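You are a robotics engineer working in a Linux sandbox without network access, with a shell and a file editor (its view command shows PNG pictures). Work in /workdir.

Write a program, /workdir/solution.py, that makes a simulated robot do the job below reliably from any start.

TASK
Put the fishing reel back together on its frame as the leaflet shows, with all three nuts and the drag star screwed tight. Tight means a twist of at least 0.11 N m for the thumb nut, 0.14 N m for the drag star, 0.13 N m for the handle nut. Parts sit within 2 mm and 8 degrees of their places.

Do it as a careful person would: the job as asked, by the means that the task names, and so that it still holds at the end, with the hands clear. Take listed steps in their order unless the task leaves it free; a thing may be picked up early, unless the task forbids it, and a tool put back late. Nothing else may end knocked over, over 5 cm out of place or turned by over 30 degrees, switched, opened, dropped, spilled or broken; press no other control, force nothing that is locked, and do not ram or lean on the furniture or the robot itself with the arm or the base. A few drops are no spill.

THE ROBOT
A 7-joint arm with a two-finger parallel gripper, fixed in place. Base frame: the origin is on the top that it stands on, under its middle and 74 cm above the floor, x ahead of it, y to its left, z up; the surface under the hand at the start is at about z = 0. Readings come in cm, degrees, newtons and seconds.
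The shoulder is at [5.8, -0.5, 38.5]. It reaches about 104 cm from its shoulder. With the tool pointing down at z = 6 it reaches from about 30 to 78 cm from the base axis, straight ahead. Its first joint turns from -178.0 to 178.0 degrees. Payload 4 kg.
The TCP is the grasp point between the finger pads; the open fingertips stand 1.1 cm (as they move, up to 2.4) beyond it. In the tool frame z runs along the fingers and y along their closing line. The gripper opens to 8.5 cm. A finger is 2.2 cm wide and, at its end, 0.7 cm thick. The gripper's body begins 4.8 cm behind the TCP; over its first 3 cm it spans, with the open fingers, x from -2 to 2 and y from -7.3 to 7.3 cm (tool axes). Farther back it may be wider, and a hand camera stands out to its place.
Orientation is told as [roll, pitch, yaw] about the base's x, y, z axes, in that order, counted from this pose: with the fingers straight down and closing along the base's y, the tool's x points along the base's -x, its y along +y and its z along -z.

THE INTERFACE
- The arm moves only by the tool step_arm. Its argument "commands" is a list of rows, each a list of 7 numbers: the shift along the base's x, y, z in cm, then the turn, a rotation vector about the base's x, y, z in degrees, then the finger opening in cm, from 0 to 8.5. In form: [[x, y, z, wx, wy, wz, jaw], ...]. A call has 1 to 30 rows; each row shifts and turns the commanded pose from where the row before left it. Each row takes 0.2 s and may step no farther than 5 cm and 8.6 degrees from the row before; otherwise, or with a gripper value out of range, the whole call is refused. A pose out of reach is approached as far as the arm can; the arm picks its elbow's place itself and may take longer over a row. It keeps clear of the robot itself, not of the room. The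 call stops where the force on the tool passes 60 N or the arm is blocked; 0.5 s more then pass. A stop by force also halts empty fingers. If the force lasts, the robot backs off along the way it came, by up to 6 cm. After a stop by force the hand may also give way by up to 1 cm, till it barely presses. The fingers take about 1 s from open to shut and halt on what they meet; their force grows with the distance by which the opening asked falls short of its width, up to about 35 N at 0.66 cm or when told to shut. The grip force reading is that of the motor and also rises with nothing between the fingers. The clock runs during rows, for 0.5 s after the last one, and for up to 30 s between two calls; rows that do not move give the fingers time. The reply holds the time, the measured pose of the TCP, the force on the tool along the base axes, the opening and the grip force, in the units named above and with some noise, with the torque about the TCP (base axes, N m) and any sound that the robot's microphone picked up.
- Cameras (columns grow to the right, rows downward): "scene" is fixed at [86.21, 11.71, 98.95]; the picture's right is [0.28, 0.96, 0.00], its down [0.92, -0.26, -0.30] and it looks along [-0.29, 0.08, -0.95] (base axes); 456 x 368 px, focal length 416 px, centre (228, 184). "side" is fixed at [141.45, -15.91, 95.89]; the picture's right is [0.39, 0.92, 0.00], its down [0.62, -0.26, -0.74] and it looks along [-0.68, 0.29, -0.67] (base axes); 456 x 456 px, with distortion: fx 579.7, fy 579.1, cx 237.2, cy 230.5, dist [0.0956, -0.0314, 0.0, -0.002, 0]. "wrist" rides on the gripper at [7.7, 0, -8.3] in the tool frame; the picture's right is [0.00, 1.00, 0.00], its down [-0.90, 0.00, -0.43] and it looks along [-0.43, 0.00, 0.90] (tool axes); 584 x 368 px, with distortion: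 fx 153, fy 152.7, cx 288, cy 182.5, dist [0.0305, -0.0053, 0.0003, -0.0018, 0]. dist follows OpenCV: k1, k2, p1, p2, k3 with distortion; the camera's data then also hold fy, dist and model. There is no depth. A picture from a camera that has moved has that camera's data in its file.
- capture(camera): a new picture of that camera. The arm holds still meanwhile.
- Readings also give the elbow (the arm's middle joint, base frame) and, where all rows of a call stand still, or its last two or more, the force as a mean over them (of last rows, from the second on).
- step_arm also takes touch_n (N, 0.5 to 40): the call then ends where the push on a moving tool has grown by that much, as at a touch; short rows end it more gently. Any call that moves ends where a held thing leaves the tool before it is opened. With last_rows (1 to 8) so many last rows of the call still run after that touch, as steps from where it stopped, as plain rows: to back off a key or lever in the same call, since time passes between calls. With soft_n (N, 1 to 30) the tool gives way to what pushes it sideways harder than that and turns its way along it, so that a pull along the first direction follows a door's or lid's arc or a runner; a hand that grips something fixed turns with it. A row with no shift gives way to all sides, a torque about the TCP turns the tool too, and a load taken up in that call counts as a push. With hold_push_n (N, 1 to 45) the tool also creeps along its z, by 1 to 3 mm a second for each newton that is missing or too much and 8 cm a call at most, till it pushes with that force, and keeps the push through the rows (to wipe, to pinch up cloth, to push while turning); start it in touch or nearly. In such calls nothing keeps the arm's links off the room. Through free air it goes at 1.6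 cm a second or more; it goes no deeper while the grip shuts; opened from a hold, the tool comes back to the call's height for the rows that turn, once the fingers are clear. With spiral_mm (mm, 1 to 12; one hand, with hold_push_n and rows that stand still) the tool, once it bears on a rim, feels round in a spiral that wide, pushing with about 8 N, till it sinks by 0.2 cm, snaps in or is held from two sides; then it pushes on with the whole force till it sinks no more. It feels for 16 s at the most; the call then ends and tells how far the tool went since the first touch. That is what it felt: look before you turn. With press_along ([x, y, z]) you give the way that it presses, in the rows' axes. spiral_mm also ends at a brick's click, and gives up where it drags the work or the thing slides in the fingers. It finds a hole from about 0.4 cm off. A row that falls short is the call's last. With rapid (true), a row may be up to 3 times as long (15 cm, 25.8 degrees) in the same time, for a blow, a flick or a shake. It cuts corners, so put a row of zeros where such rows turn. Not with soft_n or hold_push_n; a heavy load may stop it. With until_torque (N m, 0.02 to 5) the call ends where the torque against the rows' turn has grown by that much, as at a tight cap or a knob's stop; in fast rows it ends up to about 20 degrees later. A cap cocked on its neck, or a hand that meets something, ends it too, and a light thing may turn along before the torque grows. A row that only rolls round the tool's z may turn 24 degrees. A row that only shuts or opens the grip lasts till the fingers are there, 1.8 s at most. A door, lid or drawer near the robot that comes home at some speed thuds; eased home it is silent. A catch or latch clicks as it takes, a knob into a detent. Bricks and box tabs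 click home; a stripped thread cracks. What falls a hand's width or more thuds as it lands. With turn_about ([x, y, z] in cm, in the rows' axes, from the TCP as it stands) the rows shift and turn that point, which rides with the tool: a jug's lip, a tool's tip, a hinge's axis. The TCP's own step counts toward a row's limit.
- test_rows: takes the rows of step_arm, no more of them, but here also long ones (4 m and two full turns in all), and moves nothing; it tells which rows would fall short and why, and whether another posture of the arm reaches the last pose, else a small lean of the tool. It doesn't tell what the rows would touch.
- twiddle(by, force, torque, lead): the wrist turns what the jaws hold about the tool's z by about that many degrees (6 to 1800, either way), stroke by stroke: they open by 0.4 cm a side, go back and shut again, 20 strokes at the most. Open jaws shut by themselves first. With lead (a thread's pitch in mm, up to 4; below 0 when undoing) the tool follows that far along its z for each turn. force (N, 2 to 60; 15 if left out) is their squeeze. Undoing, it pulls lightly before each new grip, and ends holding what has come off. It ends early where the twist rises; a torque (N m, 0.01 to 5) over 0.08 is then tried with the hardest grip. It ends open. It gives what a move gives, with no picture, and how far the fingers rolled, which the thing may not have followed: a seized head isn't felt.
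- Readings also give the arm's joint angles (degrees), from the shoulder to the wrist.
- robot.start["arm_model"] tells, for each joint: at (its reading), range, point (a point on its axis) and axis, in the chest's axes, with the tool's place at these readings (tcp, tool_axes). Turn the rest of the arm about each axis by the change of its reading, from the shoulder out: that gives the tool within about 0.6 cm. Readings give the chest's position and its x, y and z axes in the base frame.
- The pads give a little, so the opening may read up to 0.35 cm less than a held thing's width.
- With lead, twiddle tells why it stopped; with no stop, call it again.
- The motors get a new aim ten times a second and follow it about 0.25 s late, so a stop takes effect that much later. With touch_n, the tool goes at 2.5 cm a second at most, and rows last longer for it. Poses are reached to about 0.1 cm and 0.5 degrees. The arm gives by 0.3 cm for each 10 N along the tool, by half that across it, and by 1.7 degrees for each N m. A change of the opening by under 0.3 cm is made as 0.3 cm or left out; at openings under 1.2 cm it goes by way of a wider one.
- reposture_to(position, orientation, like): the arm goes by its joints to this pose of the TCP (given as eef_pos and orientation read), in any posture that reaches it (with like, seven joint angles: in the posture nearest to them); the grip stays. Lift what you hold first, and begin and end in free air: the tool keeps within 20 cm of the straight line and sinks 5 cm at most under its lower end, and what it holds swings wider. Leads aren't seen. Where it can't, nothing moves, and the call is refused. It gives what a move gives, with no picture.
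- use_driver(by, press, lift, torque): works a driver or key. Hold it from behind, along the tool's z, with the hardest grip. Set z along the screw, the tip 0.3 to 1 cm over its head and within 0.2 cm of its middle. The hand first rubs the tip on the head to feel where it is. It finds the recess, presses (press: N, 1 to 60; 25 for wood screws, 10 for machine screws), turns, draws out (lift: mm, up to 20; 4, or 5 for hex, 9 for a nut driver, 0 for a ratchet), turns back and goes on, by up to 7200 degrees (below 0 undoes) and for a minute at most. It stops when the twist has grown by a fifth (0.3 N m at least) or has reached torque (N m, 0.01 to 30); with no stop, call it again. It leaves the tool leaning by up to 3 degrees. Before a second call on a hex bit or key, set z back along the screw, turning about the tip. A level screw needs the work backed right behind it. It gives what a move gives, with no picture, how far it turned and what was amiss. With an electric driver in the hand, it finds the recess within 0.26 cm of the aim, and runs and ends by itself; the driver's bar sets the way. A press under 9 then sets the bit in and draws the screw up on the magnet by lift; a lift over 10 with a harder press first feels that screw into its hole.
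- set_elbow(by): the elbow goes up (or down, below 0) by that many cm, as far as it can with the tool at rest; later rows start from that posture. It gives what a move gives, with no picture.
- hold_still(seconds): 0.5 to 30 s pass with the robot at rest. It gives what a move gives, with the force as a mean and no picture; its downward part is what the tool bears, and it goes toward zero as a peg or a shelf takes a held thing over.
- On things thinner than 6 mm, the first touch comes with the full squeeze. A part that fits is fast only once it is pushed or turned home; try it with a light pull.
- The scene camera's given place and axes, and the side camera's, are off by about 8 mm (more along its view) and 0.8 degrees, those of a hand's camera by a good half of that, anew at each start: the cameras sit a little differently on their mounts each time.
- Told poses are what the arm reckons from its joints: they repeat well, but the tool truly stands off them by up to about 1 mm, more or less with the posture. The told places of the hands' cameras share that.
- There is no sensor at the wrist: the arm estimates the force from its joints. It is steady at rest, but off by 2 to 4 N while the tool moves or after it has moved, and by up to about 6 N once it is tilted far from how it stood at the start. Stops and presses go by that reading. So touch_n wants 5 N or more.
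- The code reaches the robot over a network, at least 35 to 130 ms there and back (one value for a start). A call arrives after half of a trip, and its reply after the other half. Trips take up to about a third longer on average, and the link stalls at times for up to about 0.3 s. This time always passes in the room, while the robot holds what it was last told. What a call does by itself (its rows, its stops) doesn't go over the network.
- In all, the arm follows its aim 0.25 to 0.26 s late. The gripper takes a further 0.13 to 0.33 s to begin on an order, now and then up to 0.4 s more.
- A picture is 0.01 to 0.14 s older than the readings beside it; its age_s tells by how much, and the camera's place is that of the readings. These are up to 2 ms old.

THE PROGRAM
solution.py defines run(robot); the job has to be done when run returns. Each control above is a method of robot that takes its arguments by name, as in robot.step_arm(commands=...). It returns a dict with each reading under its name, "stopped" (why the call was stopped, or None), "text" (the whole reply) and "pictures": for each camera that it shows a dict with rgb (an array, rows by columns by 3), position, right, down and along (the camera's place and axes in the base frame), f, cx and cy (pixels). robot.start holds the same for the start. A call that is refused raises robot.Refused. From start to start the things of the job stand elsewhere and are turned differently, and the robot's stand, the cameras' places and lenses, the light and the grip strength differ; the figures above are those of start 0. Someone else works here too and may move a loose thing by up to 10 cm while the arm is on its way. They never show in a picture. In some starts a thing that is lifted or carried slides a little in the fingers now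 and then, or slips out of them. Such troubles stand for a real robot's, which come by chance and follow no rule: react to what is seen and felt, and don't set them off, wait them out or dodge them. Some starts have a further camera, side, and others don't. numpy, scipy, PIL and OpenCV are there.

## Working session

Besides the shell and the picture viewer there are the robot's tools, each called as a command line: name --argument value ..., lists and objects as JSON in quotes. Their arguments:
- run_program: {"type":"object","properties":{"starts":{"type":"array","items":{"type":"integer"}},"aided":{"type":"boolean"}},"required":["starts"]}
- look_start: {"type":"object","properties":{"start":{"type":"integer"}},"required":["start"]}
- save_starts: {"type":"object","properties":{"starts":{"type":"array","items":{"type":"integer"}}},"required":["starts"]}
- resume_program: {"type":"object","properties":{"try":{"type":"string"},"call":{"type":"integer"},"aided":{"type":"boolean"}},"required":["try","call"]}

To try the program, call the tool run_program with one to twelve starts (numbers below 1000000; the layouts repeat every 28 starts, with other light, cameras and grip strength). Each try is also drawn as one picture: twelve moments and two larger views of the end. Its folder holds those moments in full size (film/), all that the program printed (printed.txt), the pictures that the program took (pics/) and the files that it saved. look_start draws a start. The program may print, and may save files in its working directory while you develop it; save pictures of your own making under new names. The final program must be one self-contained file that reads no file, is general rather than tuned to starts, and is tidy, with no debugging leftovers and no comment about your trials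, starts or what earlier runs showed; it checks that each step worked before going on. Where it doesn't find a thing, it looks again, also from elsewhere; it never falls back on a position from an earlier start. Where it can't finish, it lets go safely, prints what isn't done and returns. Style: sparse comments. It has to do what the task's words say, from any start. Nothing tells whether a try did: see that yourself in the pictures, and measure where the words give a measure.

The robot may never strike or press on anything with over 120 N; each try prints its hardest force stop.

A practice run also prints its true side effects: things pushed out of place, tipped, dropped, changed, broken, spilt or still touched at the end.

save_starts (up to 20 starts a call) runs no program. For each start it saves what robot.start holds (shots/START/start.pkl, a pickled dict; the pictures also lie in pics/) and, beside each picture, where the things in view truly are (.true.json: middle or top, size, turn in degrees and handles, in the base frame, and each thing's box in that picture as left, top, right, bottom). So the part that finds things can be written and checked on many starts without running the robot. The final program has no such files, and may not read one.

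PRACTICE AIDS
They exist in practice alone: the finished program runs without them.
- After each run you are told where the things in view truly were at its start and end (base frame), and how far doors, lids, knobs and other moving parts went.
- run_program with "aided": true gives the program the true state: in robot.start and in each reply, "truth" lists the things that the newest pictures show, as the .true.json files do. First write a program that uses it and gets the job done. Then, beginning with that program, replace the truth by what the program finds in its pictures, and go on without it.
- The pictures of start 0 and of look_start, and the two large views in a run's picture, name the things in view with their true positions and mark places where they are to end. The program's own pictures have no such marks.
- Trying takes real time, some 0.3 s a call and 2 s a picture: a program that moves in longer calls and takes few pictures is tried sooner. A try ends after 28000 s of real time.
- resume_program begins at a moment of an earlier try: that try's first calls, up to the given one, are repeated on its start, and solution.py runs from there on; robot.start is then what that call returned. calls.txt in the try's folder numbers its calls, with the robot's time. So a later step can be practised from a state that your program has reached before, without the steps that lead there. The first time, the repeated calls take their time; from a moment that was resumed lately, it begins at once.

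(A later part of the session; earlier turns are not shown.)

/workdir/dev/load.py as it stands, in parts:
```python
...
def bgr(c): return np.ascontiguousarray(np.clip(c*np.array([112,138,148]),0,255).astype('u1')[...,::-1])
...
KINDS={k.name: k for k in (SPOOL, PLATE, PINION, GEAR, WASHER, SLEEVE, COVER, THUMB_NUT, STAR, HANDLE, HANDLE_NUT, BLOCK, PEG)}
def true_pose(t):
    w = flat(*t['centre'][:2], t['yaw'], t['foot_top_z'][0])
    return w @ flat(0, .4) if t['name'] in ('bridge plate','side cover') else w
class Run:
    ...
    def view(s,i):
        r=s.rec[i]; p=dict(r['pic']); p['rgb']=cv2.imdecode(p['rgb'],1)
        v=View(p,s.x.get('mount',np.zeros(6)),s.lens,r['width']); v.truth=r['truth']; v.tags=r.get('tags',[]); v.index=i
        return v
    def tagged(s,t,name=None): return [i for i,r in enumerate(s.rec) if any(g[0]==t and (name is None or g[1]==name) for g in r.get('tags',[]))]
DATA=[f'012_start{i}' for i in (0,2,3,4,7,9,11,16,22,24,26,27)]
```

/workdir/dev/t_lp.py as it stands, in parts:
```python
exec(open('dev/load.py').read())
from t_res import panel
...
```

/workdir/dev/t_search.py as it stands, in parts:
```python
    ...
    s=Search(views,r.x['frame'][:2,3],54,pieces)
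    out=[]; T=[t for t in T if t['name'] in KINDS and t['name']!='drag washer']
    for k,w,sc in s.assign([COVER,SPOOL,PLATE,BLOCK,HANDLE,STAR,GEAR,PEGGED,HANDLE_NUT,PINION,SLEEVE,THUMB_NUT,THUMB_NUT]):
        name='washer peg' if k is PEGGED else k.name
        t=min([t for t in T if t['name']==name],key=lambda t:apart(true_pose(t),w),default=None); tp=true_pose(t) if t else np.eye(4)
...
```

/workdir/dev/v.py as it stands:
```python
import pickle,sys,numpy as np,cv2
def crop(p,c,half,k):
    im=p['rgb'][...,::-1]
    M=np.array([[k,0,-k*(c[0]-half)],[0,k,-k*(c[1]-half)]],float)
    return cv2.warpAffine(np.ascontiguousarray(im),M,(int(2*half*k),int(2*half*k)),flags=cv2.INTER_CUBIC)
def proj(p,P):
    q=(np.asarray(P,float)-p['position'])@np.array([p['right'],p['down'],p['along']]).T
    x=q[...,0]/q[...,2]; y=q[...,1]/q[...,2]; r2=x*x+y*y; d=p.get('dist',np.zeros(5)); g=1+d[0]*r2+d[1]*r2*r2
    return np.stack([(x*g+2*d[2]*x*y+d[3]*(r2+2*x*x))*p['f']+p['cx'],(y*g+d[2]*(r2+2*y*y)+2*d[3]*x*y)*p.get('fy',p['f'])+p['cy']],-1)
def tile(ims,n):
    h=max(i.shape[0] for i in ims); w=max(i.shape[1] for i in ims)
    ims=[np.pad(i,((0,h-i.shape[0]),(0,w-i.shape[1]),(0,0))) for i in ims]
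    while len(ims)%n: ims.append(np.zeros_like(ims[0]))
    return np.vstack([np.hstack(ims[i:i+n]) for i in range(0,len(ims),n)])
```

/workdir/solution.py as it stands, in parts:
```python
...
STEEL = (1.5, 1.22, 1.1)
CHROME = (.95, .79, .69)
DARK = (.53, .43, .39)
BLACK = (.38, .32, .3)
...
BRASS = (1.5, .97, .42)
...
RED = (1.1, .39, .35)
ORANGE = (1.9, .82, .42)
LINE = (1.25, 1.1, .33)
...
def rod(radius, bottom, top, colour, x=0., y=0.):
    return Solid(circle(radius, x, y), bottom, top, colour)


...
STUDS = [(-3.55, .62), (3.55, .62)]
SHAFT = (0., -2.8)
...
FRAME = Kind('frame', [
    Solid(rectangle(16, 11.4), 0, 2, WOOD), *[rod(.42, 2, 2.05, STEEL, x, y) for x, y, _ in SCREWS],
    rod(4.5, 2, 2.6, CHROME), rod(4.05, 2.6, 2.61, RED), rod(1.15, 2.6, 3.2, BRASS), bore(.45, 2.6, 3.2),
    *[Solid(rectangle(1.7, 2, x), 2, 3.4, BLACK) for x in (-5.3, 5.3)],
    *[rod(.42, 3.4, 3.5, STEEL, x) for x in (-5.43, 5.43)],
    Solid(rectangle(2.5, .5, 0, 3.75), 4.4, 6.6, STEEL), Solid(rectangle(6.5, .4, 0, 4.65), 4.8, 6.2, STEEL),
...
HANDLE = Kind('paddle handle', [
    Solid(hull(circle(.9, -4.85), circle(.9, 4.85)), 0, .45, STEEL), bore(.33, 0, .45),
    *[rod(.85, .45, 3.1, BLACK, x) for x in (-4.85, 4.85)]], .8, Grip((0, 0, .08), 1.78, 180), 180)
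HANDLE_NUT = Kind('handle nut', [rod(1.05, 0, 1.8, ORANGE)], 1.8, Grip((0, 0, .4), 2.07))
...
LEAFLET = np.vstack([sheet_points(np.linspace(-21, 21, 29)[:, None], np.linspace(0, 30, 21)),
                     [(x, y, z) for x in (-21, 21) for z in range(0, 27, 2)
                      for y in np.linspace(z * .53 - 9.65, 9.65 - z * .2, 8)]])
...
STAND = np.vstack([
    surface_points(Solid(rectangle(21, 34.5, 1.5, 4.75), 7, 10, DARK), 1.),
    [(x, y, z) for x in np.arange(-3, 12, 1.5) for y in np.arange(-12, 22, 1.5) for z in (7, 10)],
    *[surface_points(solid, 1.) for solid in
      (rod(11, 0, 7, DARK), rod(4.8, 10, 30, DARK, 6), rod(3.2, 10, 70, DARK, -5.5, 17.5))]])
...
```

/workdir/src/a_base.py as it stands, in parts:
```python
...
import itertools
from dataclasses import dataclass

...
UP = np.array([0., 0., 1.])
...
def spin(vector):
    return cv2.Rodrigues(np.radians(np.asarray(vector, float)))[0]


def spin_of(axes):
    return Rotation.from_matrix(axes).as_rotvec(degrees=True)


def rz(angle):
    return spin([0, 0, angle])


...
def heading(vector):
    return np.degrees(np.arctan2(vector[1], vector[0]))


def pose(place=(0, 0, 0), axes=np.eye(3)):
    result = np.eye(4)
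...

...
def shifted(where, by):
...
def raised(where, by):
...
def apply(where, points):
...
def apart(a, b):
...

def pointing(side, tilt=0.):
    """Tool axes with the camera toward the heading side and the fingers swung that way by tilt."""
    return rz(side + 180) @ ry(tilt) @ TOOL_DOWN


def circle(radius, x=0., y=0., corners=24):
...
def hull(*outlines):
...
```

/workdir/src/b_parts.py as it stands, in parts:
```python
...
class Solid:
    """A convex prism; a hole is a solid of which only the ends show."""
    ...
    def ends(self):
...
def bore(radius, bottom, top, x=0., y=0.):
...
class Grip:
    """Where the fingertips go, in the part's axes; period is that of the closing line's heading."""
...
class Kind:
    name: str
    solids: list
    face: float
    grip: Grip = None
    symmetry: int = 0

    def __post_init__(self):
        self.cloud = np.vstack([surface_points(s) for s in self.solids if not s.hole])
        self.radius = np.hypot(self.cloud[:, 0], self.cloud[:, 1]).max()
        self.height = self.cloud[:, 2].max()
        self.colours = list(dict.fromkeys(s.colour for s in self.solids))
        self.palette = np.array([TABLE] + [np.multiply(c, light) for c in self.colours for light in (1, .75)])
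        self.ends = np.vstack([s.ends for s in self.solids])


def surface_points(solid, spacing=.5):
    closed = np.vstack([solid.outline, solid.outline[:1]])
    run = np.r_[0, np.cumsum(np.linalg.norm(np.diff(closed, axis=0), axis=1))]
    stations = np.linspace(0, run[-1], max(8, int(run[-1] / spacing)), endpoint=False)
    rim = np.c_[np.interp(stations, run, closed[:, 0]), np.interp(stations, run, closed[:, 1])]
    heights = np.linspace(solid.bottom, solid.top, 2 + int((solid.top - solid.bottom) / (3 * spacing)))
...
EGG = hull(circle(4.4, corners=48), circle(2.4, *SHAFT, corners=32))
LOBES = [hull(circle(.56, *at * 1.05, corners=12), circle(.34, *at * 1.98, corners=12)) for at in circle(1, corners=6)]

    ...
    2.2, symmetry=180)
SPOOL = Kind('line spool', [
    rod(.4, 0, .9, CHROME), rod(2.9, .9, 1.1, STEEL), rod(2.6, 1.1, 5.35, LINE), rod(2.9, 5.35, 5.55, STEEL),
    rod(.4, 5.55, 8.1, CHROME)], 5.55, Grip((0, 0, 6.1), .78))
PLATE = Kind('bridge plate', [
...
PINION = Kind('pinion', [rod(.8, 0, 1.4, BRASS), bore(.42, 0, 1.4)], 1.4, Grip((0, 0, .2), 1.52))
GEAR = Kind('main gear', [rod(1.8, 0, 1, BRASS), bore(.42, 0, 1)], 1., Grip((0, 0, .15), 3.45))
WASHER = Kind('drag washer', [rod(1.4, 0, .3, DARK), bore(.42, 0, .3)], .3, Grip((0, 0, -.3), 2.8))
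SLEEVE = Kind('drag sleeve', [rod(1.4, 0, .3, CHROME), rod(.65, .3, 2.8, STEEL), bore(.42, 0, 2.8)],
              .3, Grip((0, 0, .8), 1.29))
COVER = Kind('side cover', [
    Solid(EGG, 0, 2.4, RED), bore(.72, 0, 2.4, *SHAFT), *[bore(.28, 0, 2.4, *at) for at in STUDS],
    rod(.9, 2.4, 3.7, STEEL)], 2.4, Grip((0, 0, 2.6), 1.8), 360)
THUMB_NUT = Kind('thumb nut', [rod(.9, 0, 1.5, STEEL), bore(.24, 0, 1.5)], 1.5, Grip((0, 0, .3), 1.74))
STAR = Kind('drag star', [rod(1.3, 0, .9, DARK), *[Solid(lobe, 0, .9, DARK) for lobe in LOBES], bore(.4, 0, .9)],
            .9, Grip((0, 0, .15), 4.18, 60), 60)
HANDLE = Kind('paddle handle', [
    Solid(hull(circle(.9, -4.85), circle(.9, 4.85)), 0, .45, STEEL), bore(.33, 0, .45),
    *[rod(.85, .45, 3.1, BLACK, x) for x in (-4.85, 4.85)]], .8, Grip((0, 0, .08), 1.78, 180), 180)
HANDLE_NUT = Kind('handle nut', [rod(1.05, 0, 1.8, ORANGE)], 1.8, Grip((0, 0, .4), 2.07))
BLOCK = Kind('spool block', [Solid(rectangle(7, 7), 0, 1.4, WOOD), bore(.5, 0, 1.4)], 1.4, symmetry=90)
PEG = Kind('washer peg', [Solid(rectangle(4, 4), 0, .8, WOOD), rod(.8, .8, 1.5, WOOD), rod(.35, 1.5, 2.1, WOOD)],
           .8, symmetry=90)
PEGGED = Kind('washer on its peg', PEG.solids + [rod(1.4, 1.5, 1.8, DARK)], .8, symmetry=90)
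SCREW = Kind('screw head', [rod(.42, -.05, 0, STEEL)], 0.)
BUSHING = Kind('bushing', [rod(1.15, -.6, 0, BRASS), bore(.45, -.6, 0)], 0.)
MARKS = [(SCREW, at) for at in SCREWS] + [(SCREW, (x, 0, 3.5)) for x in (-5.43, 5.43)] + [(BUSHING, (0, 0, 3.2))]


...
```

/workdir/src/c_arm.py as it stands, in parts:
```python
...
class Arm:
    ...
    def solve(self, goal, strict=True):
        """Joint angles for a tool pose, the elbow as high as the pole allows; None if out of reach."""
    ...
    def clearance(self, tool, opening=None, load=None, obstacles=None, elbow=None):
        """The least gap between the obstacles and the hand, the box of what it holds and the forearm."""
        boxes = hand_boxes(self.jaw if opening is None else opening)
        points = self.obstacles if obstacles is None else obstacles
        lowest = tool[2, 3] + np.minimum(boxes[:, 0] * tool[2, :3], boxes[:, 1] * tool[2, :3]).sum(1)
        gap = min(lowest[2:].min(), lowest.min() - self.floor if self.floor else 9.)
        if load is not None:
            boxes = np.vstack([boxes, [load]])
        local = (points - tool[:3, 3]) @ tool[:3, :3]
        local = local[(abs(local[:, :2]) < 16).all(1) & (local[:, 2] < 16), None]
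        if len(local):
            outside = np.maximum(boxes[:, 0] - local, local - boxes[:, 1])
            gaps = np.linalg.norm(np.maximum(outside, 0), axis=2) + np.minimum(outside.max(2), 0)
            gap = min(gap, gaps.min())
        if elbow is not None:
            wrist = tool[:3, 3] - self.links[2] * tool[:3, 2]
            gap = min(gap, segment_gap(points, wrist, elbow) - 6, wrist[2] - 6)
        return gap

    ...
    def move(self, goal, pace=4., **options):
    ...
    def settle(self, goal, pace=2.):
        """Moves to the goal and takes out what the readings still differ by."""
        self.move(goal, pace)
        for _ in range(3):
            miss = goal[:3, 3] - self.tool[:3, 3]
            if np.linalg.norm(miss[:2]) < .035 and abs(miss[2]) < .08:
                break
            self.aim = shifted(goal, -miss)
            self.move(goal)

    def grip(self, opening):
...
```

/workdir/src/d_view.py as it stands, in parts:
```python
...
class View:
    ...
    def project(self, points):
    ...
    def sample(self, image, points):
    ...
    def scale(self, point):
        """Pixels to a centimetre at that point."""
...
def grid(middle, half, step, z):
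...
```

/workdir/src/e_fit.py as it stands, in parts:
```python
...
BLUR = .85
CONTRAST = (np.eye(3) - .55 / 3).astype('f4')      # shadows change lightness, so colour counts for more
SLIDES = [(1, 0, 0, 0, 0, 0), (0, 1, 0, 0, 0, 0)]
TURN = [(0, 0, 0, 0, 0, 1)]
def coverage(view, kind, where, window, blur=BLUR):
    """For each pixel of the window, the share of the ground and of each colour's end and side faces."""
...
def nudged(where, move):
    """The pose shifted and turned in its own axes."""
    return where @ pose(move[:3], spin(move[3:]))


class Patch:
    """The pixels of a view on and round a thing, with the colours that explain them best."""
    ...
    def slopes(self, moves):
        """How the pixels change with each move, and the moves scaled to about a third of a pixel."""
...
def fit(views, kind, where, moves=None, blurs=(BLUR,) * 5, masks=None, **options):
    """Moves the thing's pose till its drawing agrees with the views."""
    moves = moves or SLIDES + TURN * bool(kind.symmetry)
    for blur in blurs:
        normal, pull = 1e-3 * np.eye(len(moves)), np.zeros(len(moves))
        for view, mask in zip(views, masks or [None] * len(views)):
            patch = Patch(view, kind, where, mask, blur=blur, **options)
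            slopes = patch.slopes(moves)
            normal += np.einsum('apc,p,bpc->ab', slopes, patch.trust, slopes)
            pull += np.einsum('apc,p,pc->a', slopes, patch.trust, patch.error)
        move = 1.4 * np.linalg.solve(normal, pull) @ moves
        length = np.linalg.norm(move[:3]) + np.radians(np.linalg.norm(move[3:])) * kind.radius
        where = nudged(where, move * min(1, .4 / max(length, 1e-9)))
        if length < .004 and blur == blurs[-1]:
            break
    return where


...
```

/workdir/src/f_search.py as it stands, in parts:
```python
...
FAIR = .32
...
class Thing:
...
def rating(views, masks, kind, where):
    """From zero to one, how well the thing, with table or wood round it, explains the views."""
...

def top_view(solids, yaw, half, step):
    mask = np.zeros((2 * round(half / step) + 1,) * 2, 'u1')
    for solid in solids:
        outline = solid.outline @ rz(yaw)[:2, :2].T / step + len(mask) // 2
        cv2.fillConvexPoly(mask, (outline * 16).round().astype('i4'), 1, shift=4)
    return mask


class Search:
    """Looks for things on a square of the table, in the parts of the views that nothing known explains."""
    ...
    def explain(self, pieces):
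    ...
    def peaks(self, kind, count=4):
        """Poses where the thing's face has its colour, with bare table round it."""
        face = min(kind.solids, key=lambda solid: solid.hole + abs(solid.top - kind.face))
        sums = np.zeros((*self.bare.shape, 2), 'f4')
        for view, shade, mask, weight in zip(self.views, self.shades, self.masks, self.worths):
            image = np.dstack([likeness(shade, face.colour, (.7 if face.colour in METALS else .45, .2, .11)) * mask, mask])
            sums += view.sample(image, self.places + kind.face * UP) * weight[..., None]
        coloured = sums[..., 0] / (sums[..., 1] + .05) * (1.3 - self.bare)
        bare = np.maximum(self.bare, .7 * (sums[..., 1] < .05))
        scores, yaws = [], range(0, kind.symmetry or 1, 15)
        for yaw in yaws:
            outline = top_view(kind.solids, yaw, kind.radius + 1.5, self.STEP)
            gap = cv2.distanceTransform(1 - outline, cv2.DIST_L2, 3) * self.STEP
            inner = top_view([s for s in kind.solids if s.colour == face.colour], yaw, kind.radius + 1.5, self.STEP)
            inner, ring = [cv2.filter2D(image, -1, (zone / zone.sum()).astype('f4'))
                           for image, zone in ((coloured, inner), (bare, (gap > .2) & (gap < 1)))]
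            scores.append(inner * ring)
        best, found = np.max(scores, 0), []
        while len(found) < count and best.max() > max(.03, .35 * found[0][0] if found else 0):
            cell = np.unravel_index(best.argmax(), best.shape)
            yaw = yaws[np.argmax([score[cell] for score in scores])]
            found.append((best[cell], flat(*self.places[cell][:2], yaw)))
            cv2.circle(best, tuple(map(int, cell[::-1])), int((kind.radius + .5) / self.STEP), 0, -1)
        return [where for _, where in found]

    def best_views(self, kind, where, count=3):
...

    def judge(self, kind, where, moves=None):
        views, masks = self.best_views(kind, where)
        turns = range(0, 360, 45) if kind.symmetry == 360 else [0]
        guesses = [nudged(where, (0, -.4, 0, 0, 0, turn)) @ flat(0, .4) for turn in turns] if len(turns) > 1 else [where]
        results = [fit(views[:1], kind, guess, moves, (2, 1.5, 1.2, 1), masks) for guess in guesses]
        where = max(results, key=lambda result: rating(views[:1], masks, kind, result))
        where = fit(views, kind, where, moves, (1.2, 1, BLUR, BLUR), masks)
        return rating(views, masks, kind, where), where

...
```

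View /workdir/pics/m.png

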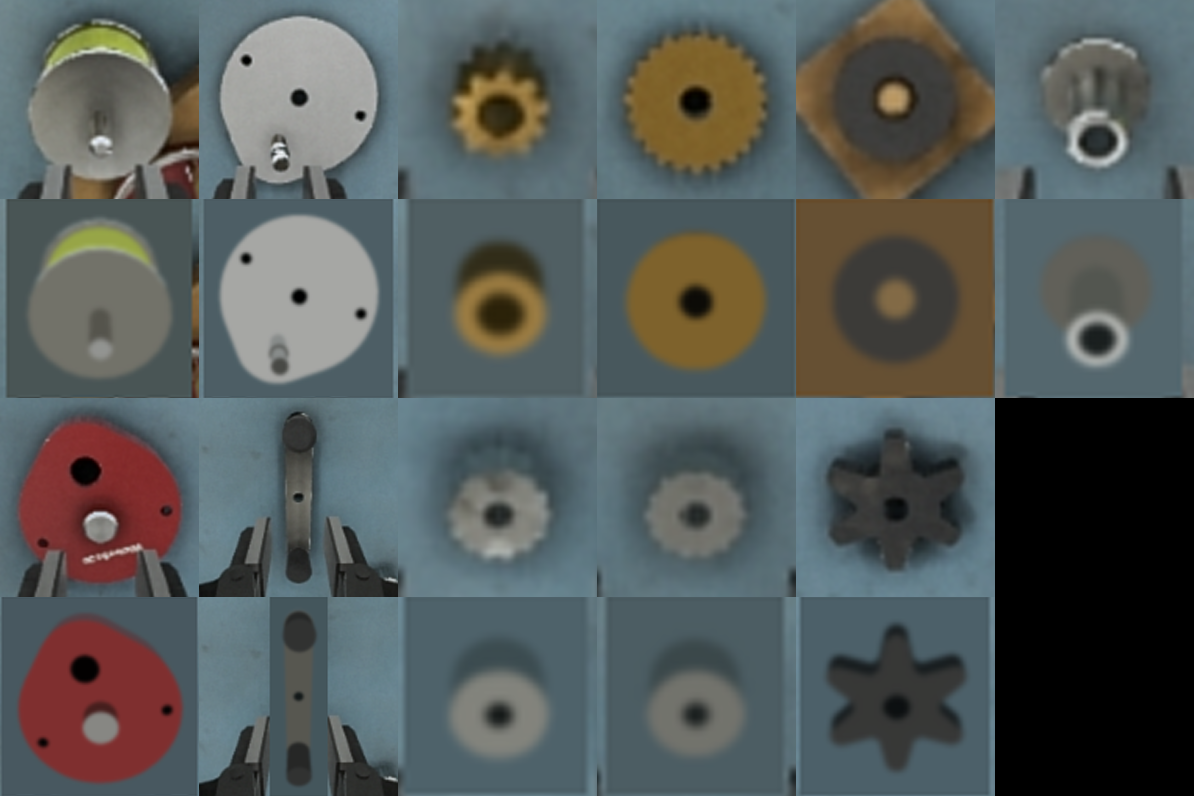

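```bash
cd /workdir; rm -f pics/m.png; python - <<'E'
exec(open('dev/load.py').read())
c=[]
for d in DATA:
    r=Run(d)
    for i in range(2,len(r.rec)):
        v=r.view(i)
        for t in v.truth:
            if t['name']=='handle nut':
                w=true_pose(t); dv=v.place-w[:3,3]; ang=np.degrees(np.arctan2(np.hypot(*dv[:2]),dv[2]))
                if Patch(v,HANDLE_NUT,w).seen>.99: c.append((v.scale(w[:3,3]),ang,v,w))
ims=[]
for lo,hi in((0,10),(20,38),(38,50),(50,80)):
    for s,a,v,w in sorted([x for x in c if lo<=x[1]<hi],key=lambda x:-x[0])[:7]:
        # virtual camera aimed at the nut
        m=w[:3,3]+.9*UP; z=(m-v.place)/np.linalg.norm(m-v.place); x=np.cross(z,UP+(.01,0,0)); x/=np.linalg.norm(x); y=np.cross(z,x)
        g=np.linspace(-1.8,1.8,170); P=m+g[None,:,None]*x+g[:,None,None]*y
        px=v.project(P).astype('f4'); im=cv2.remap(bgr(v.colour),px[...,0],px[...,1],cv2.INTER_CUBIC)
        cv2.putText(im,f'{a:.0f} {s:.0f}',(2,12),0,.45,(0,255,255)); ims.append(im)
cv2.imwrite('pics/m.png',tile(ims,7))
E
```

```text
(no output)
```

View /workdir/pics/m.png

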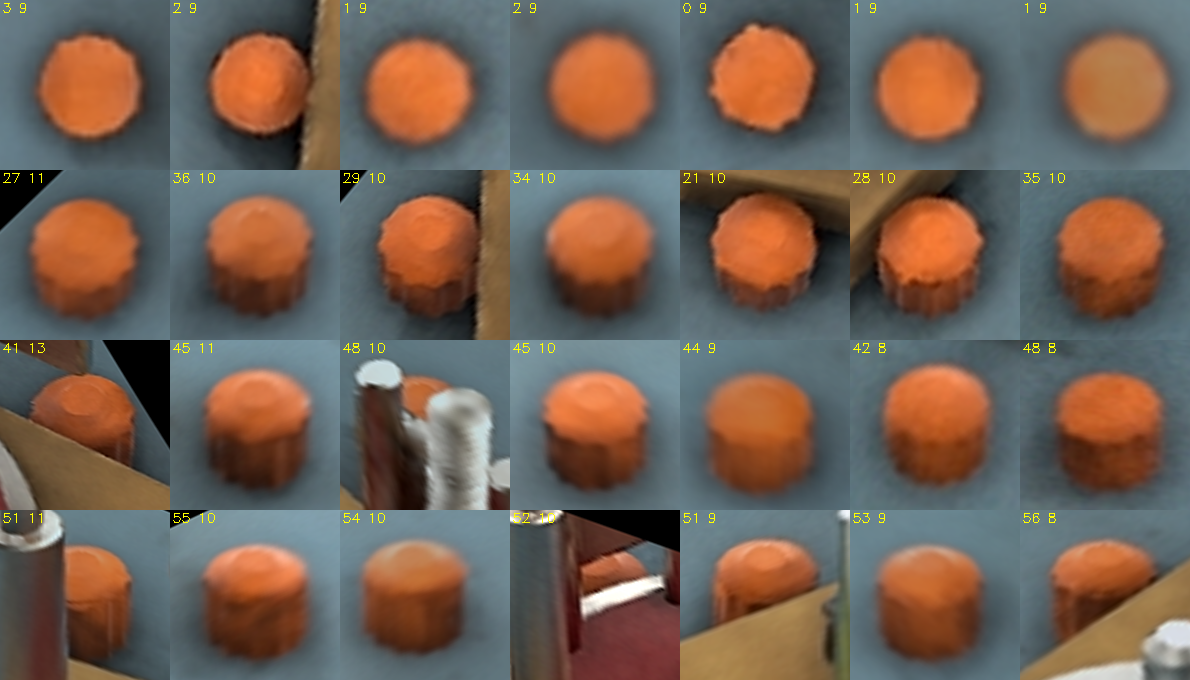

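```bash
cd /workdir; cat > dev/t_dims.py <<'E'
exec(open('dev/load.py').read())
def egg(a,b,c): return hull(circle(a,corners=48),circle(b,0,c,corners=32))
def lobes(a,b,c,d): return [hull(circle(a,*at*b,corners=12),circle(c,*at*d,corners=12)) for at in circle(1,corners=6)]
M={
'handle nut':([1.05,1.45],lambda p:[rod(p[0],0,p[1],ORANGE),rod(.5,1.79,1.8,ORANGE)]),
'drag star':([1.3,.56,.34,1.98,.9,.4],lambda p:[rod(p[0],0,p[4],DARK),*[Solid(l,0,p[4],DARK) for l in lobes(p[1],1.05,p[2],p[3])],bore(p[5],0,p[4])]),
'line spool':([2.9,5.55,2.6,.9],lambda p:[rod(.4,0,p[3],CHROME),rod(p[0],p[3],p[3]+.2,STEEL),rod(p[2],p[3]+.2,p[1]-.2,LINE),rod(p[0],p[1]-.2,p[1],STEEL),rod(.4,p[1],8.1,CHROME)]),
'side cover':([4.4,2.4,2.4,.72,.9,3.7],lambda p:[Solid(egg(p[0],p[1],-2.8),0,p[2],RED),bore(p[3],0,p[2],*SHAFT),*[bore(.28,0,p[2],*at) for at in STUDS],rod(p[4],p[2],p[5],STEEL)]),
'bridge plate':([4.4,2.4,.5,.42,.28],lambda p:[Solid(egg(p[0],p[1],-2.8),0,p[2],PALE),bore(p[3],0,p[2]),*[bore(p[4],0,p[2],*at) for at in STUDS],rod(.4,p[2],4.7,CHROME,*SHAFT),rod(.3,4.7,7.3,CHROME,*SHAFT)]),
'paddle handle':([.9,.45,.85,3.1,4.85,.33],lambda p:[Solid(hull(circle(p[0],-p[4]),circle(p[0],p[4])),0,p[1],STEEL),bore(p[5],0,p[1]),*[rod(p[2],p[1],p[3],BLACK,x) for x in(-p[4],p[4])]]),
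'thumb nut':([.9,1.5,.24],lambda p:[rod(p[0],0,p[1],STEEL),bore(p[2],0,p[1])]),
'pinion':([.8,1.4,.42],lambda p:[rod(p[0],0,p[1],BRASS),bore(p[2],0,p[1])]),
'main gear':([1.8,1.,.42],lambda p:[rod(p[0],0,p[1],BRASS),bore(p[2],0,p[1])]),
'drag sleeve':([1.4,.3,.65,2.8,.42],lambda p:[rod(p[0],0,p[1],CHROME),rod(p[2],p[1],p[3],STEEL),bore(p[4],0,p[3])]),
'drag washer':([1.4,.3,.42],lambda p:[rod(p[0],0,p[1],DARK),bore(p[2],0,p[1])]),
}
R=[Run(d) for d in DATA]
for name in sys.argv[1:] or M:
    p,mk=M[name]; p=np.array(p); k0=KINDS[name]; pairs=[]
    for r in R:
        for i in r.tagged('pre',name):
            a,b=r.view(i-1),r.view(i); w=fit([a,b],k0,b.tags[0][2])
            if rating([b],[b.clear],k0,w)>.3: pairs.append([a,b,w])
    pairs=pairs[:9]
    def kind(p): return Kind(name,mk(p),k0.face,symmetry=k0.symmetry)
    for it in range(5):
        k=kind(p); N=1e-1*np.eye(len(p)); g=np.zeros(len(p)); cost=0
        moves=SLIDES+TURN*bool(k.symmetry)
        for q in pairs:
            q[2]=fit(q[:2],k,q[2]); J=[];E=[];W=[]
            for v in q[:2]:
                P=Patch(v,k,q[2]); 
                dp=[(coverage(v,kind(p+e),q[2],P.window)-coverage(v,kind(p-e),q[2],P.window))[P.chosen]@P.palette@CONTRAST/.06 for e in np.eye(len(p))*.03]
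                J.append(np.vstack([np.array(dp),P.slopes(moves)]).reshape(len(p)+len(moves),-1)); E.append(P.error.ravel()); W.append(np.repeat(P.trust,3))
            J=np.hstack(J);E=np.hstack(E);W=np.hstack(W); A=(J*W)@J.T; b=(J*W)@E; n=len(p); S=A[:n,n:]@np.linalg.inv(A[n:,n:])
            N+=A[:n,:n]-S@A[n:,:n]; g+=b[:n]-S@b[n:]; cost+=W@E**2/W.sum()
        p=p+1.3*np.linalg.solve(N,g)
    k=kind(p); d=np.array([(fit([b],k,w)[:3,3]-fit([a],k,w)[:3,3])@b.tool[:3,:3] for a,b,w in pairs])
    print(name,np.array(M[name][0]),'->',p.round(2),'pre-look',d.mean(0)[:2],d.std(0)[:2],flush=True)
E
python dev/t_dims.py
```

```text
handle nut [1.05 1.45] -> [1.02 1.48] pre-look [-0.004  0.017] [0.017 0.026]
drag star [1.3  0.56 0.34 1.98 0.9  0.4 ] -> [1.22 0.96 0.36 1.9  0.71 0.37] pre-look [ 0.023 -0.   ] [0.033 0.033]
line spool [2.9  5.55 2.6  0.9 ] -> [2.86 5.76 2.62 1.12] pre-look [0.023 0.029] [0.035 0.03 ]
side cover [4.4  2.4  2.4  0.72 0.9  3.7 ] -> [4.41 2.4  2.26 0.77 1.02 3.47] pre-look [-0.012  0.001] [0.044 0.033]
bridge plate [4.4  2.4  0.5  0.42 0.28] -> [4.39 2.35 0.49 0.45 0.27] pre-look [-0.008 -0.002] [0.059 0.023]
paddle handle [0.9  0.45 0.85 3.1  4.85 0.33] -> [0.87 0.45 0.9  2.88 4.66 0.31] pre-look [-0.03   0.014] [0.043 0.034]
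thumb nut [0.9  1.5  0.24] -> [0.9  1.51 0.23] pre-look [0.003 0.013] [0.025 0.022]
pinion [0.8  1.4  0.42] -> [0.81 1.38 0.4 ] pre-look [ 0.005 -0.002] [0.04  0.041]
main gear [1.8  1.   0.42] -> [1.79 0.97 0.41] pre-look [0.008 0.006] [0.022 0.018]
drag sleeve [1.4  0.3  0.65 2.8  0.42] -> [1.38 0.36 0.63 2.73 0.41] pre-look [-0.011  0.013] [0.041 0.029]
drag washer [1.4  0.3  0.42] -> [1.38 0.45 0.33] pre-look [0.024 0.014] [0.028 0.024]
```

```bash
cd /workdir; python - <<'E'
def edit(path,*pairs):
    s=open(path).read()
    for a,b in pairs:
        assert a in s,(path,a)
        s=s.replace(a,b)
    open(path,'w').write(s)
edit('src/b_parts.py',
("LOBES = [hull(circle(.56, *at * 1.05, corners=12), circle(.34, *at * 1.98, corners=12)) for at in circle(1, corners=6)]",
 "LOBES = [hull(circle(.85, *at * .4, corners=12), circle(.36, *at * 1.92, corners=12)) for at in circle(1, corners=6)]"),
("rod(2.9, .9, 1.1, STEEL), rod(2.6, 1.1, 5.35, LINE), rod(2.9, 5.35, 5.55, STEEL),\n    rod(.4, 5.55, 8.1, CHROME)], 5.55, Grip((0, 0, 6.1), .78))",
 "rod(2.87, .9, 1.1, STEEL), rod(2.6, 1.1, 5.5, LINE), rod(2.87, 5.5, 5.7, STEEL),\n    rod(.4, 5.7, 8.1, CHROME)], 5.7, Grip((0, 0, 6.15), .78), leans=(19,))"),
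("Solid(EGG, 0, 2.4, RED), bore(.72, 0, 2.4, *SHAFT), *[bore(.28, 0, 2.4, *at) for at in STUDS],\n    rod(.9, 2.4, 3.7, STEEL)], 2.4,",
 "Solid(EGG, 0, 2.3, RED), bore(.75, 0, 2.3, *SHAFT), *[bore(.28, 0, 2.3, *at) for at in STUDS],\n    rod(.93, 2.3, 3.6, STEEL)], 2.3,"),
("[rod(1.3, 0, .9, DARK), *[Solid(lobe, 0, .9, DARK) for lobe in LOBES], bore(.4, 0, .9)],\n            .9,","[rod(1.3, 0, .8, DARK), *[Solid(lobe, 0, .8, DARK) for lobe in LOBES], bore(.38, 0, .8)],\n            .8,"),
("Solid(hull(circle(.9, -4.85), circle(.9, 4.85)), 0, .45, STEEL)","Solid(hull(circle(.88, -4.75), circle(.88, 4.75)), 0, .45, STEEL)"),
("*[rod(.85, .45, 3.1, BLACK, x) for x in (-4.85, 4.85)]]","*[rod(.9, .45, 3, BLACK, x) for x in (-4.75, 4.75)]]"),
("[rod(1.05, 0, 1.8, ORANGE)], 1.8, Grip((0, 0, .4), 2.07))","[rod(1.03, 0, 1.48, ORANGE), rod(.5, 1.79, 1.8, ORANGE)], 1.48,\n                  Grip((0, 0, .3), 2.07))"),
("    symmetry: int = 0\n","    symmetry: int = 0\n    leans: tuple = ()\n"),
("""PEGGED = Kind('washer on its peg', PEG.solids + [rod(1.4, 1.5, 1.8, DARK)], .8, symmetry=90)
""","""PEGGED = Kind('washer on its peg', PEG.solids + [rod(1.4, 1.5, 1.8, DARK)], .8, symmetry=90)
BLOCKED = Kind('spool in its block', BLOCK.solids[:1] + [replace(s, bottom=s.bottom + .5, top=s.top + .5)
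                                                         for s in SPOOL.solids[1:]], 6.2, symmetry=90)
STACKS = {PEGGED: {PEG: 0, WASHER: 1.5}, BLOCKED: {BLOCK: 0, SPOOL: .5}}
"""),
("""        self.ends = np.vstack([s.ends for s in self.solids])
""","""        self.ends = np.vstack([s.ends for s in self.solids])
        self.middle = np.r_[(self.ends.min(0) + self.ends.max(0))[:2] / 2, self.face]

    def resting(self, place, yaw, lean=0.):
        \"\"\"The pose in which it rests on the ground at this place.\"\"\"
        axes = rz(yaw) @ spin((lean, 0, 0))
        return pose(np.r_[place[:2] - (axes @ self.middle)[:2], place[2] - (self.ends @ axes[2]).min()], axes)
"""))
edit('src/a_base.py',("from dataclasses import dataclass","from dataclasses import dataclass, replace"),
("def pointing(","def upright(where):\n    return where[2, 2] > .998\n\n\ndef pointing("))
edit('src/e_fit.py',
('''    """The pose shifted and turned in its own axes."""
    return where @ pose(move[:3], spin(move[3:]))''','''    """The pose shifted, and turned about its own origin."""
    return pose(where[:3, 3] + move[:3], spin(move[3:]) @ where[:3, :3])'''),
("SLIDES + TURN * bool(kind.symmetry)","SLIDES + TURN * bool(kind.symmetry or not upright(where))"))
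edit('src/c_arm.py',
("""        lowest = tool[2, 3] + np.minimum(boxes[:, 0] * tool[2, :3], boxes[:, 1] * tool[2, :3]).sum(1)
        gap = min(lowest[2:].min(), lowest.min() - self.floor if self.floor else 9.)
        if load is not None:
            boxes = np.vstack([boxes, [load]])
""","""        if load is not None:
            boxes = np.vstack([boxes, [load]])
        lowest = tool[2, 3] + np.minimum(boxes[:, 0] * tool[2, :3], boxes[:, 1] * tool[2, :3]).sum(1)
        gap = min(lowest[2:].min(), lowest.min() - self.floor if self.floor else 9.)
"""),
("""            miss = goal[:3, 3] - self.tool[:3, 3]
            if np.linalg.norm(miss[:2]) < .035 and abs(miss[2]) < .08:
                break
            self.aim = shifted(goal, -miss)
            self.move(goal)
""","""            turn = np.linalg.norm(spin_of(goal[:3, :3] @ self.tool[:3, :3].T))
            if apart(goal, self.tool) < .03 and abs(goal[2, 3] - self.tool[2, 3]) < .06 and turn < .35:
                break
            self.aim = self.tool
            self.move(goal)
"""))
s=open('src/f_search.py').read()
a=s.index("    def judge(")
s=s[:a]+'''    def judge(self, kind, peak, leans):
        views, masks = self.best_views(kind, peak)
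        return best_fit(views, masks, kind, postures(kind, peak, leans))

    def assign(self, kinds, leaning=False):
        """Yields the kinds with their poses, the surest first, each on what the others have left."""
        kinds = list(kinds)
        while kinds:
            sought = [*dict.fromkeys(kinds), *[stack for stack in STACKS if set(STACKS[stack]) <= set(kinds)]]
            options = [(kind, *self.judge(kind, peak, kind.leans * leaning))
                       for kind in sought for peak in self.peaks(kind)]
            taken = []
            for kind, score, where in sorted(options, key=lambda option: -option[1] - .03 * option[0].radius):
                members = STACKS.get(kind, {kind: 0})
                alone = all(apart(where, thing.pose) > thing.kind.radius + .3 for thing in taken)
                if score > FAIR and alone and set(members) <= set(kinds):
                    taken.append(Thing(kind, where))
                    for member, z in members.items():
                        kinds.remove(member)
                        yield member, raised(where, z), score
            if not taken:
                return
            self.explain([piece for thing in taken for piece in thing.pieces])
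'''
s=s.replace('''def top_view(''','''def postures(kind, peak, leans):
    """The ways in which the thing may stand or lean with its middle at the peak."""
    yaw, turns = heading(peak[:3, 0]), range(0, 360, 45)
    return ([kind.resting(peak[:3, 3], yaw + turn) for turn in (turns if kind.symmetry == 360 else [0])]
            + [kind.resting(peak[:3, 3], turn, lean) for lean in leans for turn in turns])


def best_fit(views, masks, kind, guesses):
    results = [fit(views[:1], kind, guess, None, (2, 1.5, 1.2, 1), masks) for guess in guesses]
    where = max(results, key=lambda result: rating(views[:1], masks, kind, result))
    where = fit(views, kind, where, None, (1.2, 1, BLUR, BLUR), masks)
    return rating(views, masks, kind, where), where


def top_view(''')
s=s.replace("outline = solid.outline @ rz(yaw)[:2, :2].T / step + len(mask) // 2","outline = (solid.outline - middle[:2]) @ rz(yaw)[:2, :2].T / step + len(mask) // 2")
s=s.replace("def top_view(solids, yaw, half, step):","def top_view(solids, middle, yaw, half, step):")
s=s.replace("outline = top_view(kind.solids, yaw,","outline = top_view(kind.solids, kind.middle, yaw,")
s=s.replace("inner = top_view([s for s in kind.solids if s.colour == face.colour], yaw, kind.radius + 1.5, self.STEP)","inner = top_view(faces, kind.middle, yaw, kind.radius + 1.5, self.STEP)")
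s=s.replace("        sums = np.zeros(","        faces = [solid for solid in kind.solids if solid.colour == face.colour]\n        sums = np.zeros(")
open('src/f_search.py','w').write(s)

s=open('dev/t_search.py').read()
s=s.replace(" and t['name']!='drag washer'","").replace("GEAR,PEGGED,HANDLE_NUT,PINION","GEAR,PEG,WASHER,HANDLE_NUT,PINION").replace("name='washer peg' if k is PEGGED else k.name","name=k.name")
open('dev/t_search.py','w').write(s)
E
python dev/t_search.py 012_start{0,7,9,26}
```

```text
start0 13s plate 0.71 | block 0.67 | star 0.75 | cover 0.64 | spool 0.70 | handle 0.61 | gear 0.69 | sleeve 0.66 | nut 0.53 | nut 0.70 | nut 0.67 | peg 0.60 | washer 0.60 | pinion 0.53
start7 17s plate 0.75 | sleeve 0.84 | cover 0.66 | block 0.66 | handle 0.62 | spool 0.69 | star 0.70 | gear 0.66 | nut 0.67 | nut 0.56 | nut 0.76 | peg 0.59 | washer 0.59 | pinion 0.63
start9 15s plate 0.78 | handle 0.76 | block 0.67 | sleeve 0.74 | gear 0.71 | star 0.69 | spool 0.63 | cover 0.56 | nut 0.36 | nut 0.81 | peg 0.55 | washer 0.55 | pinion 0.50 | nut 0.48
start26 17s plate 0.82 | block 0.72 | star 0.77 | cover 0.65 | sleeve 0.76 | nut 0.69 | spool 0.61 | gear 0.60 | washer 0.47 ERR 60.85 0 | nut 0.81 | nut 0.78 | pinion 0.53 | handle 0.36 ERR 3.12 -6 | MISSED drag washer | MISSED paddle handle | MISSED washer peg
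```

```bash
cd /workdir; rm -f pics/m.png; python - <<'E'
exec(open('dev/load.py').read())
r=Run('012_start26'); views=[r.view(i) for i in [1,2,8]+r.tagged('survey')]
pieces=Thing(FRAME,r.x['frame']).pieces+Thing(STAND,np.eye(4)).pieces+[apply(r.x['leaflet'],LEAFLET)]
s=Search(views,r.x['frame'][:2,3],54,pieces)
t=[t for v in views for t in v.truth if t['name']=='paddle handle'][0]; print(t)
for k in (HANDLE,PEGGED,WASHER):
  for p in s.peaks(k,6):
    sc,w=s.judge(k,p,()); print(k.name,p[:2,3],heading(p[:3,0]),round(sc,2),w[:2,3],heading(w[:3,0]).round())
P=grid(t['centre'],12,.1,.8)
ims=[bgr(v.sample(v.colour*(.5+.5*m[...,None]),P)) for v,m in zip(views,s.masks)]
b=cv2.remap(s.bare,*[((P[...,i]-s.places[0,0,i])/s.STEP).astype('f4') for i in(0,1)],1); ims.append(np.dstack([(b*255).astype('u1')]*3))
cv2.imwrite('pics/m.png',tile(ims,5))
E
```

```text
{'name': 'paddle handle', 'centre': [14.9, 6.1, 1.6], 'size': [11.5, 1.9, 3.1], 'yaw': -50.0, 'tilt': 0, 'foot_top_z': [0.0, 3.1]}
paddle handle [52.508 28.995] 75.0 0.19 [52.269 28.806] 74.0
paddle handle [46.508 29.295] 135.0 0.18 [47.967 28.186] 128.0
paddle handle [49.808 34.395] 135.0 0.13 [50.055 34.055] 137.0
paddle handle [49.208 23.895] 59.99999999999999 0.09 [49.306 23.687] 59.0
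paddle handle [65.408 29.295] 150.0 0.11 [64.332 29.672] 147.0
paddle handle [55.808 34.095] 29.999999999999996 0.06 [56.041 34.56 ] 22.0
washer on its peg [75.008 17.895] 45.0 0.25 [75.063 17.156] 46.0
washer on its peg [77.708 15.195] 45.0 0.19 [76.787 15.506] 45.0
washer on its peg [74.708 12.495] 14.999999999999998 0.21 [74.897 13.492] 38.0
washer on its peg [72.308 15.495] 45.0 0.22 [73.209 15.16 ] 44.0
washer on its peg [69.308 34.095] 29.999999999999996 0.46 [69.325 34.053] 40.0
washer on its peg [63.608  1.995] 45.0 0.18 [63.473  2.035] 47.0
drag washer [45.008 -1.905] 0.0 0.44 [45.062 -1.74 ] 0.0
drag washer [67.508 17.895] 0.0 0.4 [67.377 18.03 ] 0.0
drag washer [13.808  7.095] 0.0 0.4 [13.499  7.633] 0.0
drag washer [17.108  3.195] 0.0 0.47 [17.395  2.705] 0.0
drag washer [15.008  5.595] 0.0 0.29 [16.059  4.994] 0.0
drag washer [12.608  8.595] 0.0 0.34 [11.744  9.373] 0.0
```

View /workdir/pics/m.png

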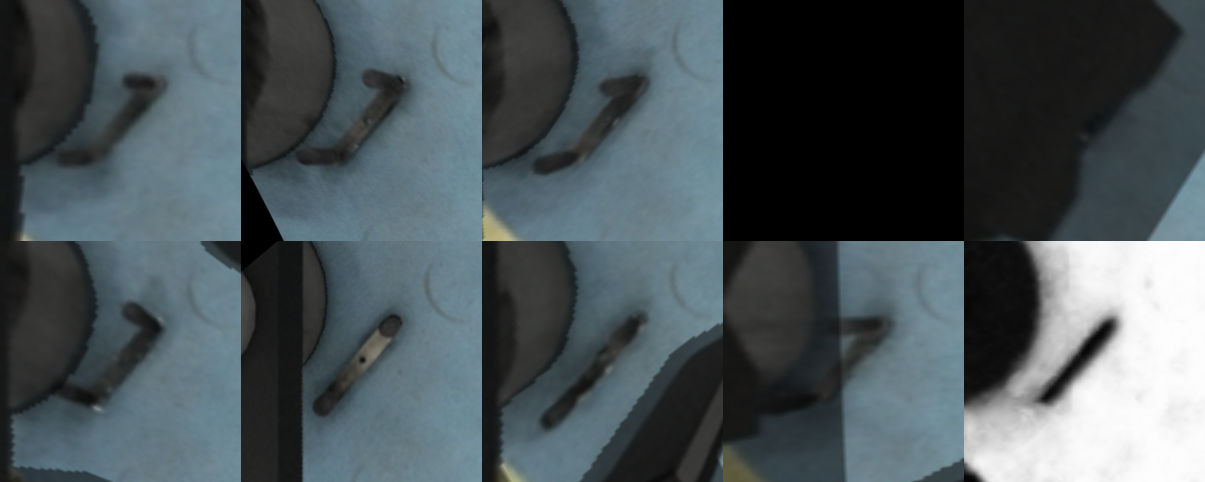

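```bash
cd /workdir; cat > dev/ed.py <<'E'
def edit(path,*pairs):
    s=open(path).read()
    for a,b in pairs:
        assert a in s,(path,a)
        s=s.replace(a,b)
    open(path,'w').write(s)
def between(path,a,b,new):
    s=open(path).read(); i=s.index(a); j=s.index(b,i) if b else len(s)
    open(path,'w').write(s[:i]+new+s[j:])
E
python - <<'E'
import sys; sys.path.insert(0,'dev')
from ed import *
edit('src/f_search.py',
("coloured = sums[..., 0] / (sums[..., 1] + .05) * (1.3 - self.bare)","coloured = (sums[..., 0] + .1 * sums[..., 1]) / (sums[..., 1] + .05) * (1.2 - self.bare)"),
("scores.append(inner * ring)","scores.append(inner * ring ** 2)"),
("max(.03, .35 * found[0][0] if found else 0)","max(.04, .3 * found[0][0] if found else 0)"),
("            taken = []\n","            taken, bar = [], max([FAIR] + [.7 * score for _, score, _ in options])\n"),
("if score > FAIR and alone","if score > bar and alone"))
E
rm -f pics/m.png; (python dev/t_search.py 012_start{0,2,3,4,7,9} > /tmp/a & python dev/t_search.py 012_start{11,16,22,24,26,27} > /tmp/b; wait; cat /tmp/a /tmp/b)
```

```text
start0 9s plate 0.71 | block 0.67 | star 0.75 | cover 0.64 | spool 0.70 | handle 0.61 | gear 0.69 | nut 0.70 | sleeve 0.66 | nut 0.67 | peg 0.60 | washer 0.60 | pinion 0.53 | nut 0.53
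start2 29s plate 0.88 | handle 0.72 | star 0.81 | block 0.68 | sleeve 0.76 | gear 0.72 | nut 0.70 | nut 0.69 | peg 0.59 | washer 0.59 | nut 0.58 | spool 0.51 | pinion 0.52 | cover 0.41
start3 16s plate 0.77 | handle 0.74 | sleeve 0.80 | cover 0.69 | star 0.77 | block 0.69 | nut 0.80 | gear 0.74 | spool 0.66 | peg 0.60 | washer 0.60 | nut 0.64 | nut 0.60 | pinion 0.58
start4 15s plate 0.79 | block 0.71 | cover 0.70 | sleeve 0.80 | handle 0.67 | spool 0.71 | star 0.69 | gear 0.65 | nut 0.63 | peg 0.56 | washer 0.56 | nut 0.61 | nut 0.76 | pinion 0.60
start7 18s plate 0.75 | sleeve 0.84 | block 0.66 | handle 0.62 | spool 0.69 | star 0.70 | cover 0.59 | gear 0.66 | nut 0.67 | peg 0.59 | washer 0.59 | nut 0.76 | pinion 0.63 | nut 0.56
start9 22s plate 0.78 | handle 0.76 | block 0.67 | sleeve 0.74 | gear 0.71 | star 0.69 | spool 0.63 | cover 0.56 | peg 0.55 | washer 0.55 | nut 0.81 | pinion 0.50 | nut 0.47 | nut 0.36
start11 12s plate 0.83 | block 0.69 | handle 0.64 | gear 0.75 | sleeve 0.76 | star 0.71 | spool 0.67 | cover 0.60 | peg 0.62 | washer 0.62 | nut 0.62 | nut 0.59 | pinion 0.59 | nut 0.52
start16 24s plate 0.83 | handle 0.68 | star 0.74 | block 0.64 | spool 0.65 | gear 0.68 | sleeve 0.68 | nut 0.68 | nut 0.61 | pinion 0.61 | cover 0.51 | peg 0.56 | washer 0.56 | nut 0.54
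start22 16s plate 0.78 | handle 0.69 | block 0.69 | sleeve 0.78 | nut 0.77 | cover 0.64 | star 0.71 | peg 0.60 | washer 0.60 | gear 0.57 | spool 0.54 | nut 0.52 | nut 0.48 | pinion 0.43
start24 22s plate 0.79 | handle 0.76 | sleeve 0.81 | block 0.67 | gear 0.74 | nut 0.71 | nut 0.70 | peg 0.62 | washer 0.62 | spool 0.61 | star 0.63 | cover 0.51 | nut 0.53 | pinion 0.52
start26 20s plate 0.82 | block 0.72 | star 0.77 | nut 0.81 | nut 0.78 | cover 0.65 | sleeve 0.76 | nut 0.69 | spool 0.61 | gear 0.60 | handle 0.47 ERR 1.04 1 | peg 0.52 | washer 0.52 | pinion 0.54 | MISSED paddle handle
start27 22s plate 0.83 | handle 0.71 | star 0.78 | block 0.68 | spool 0.68 | nut 0.74 | sleeve 0.72 | gear 0.65 | nut 0.64 | pinion 0.62 | cover 0.53 | peg 0.57 | washer 0.57 | nut 0.59
```

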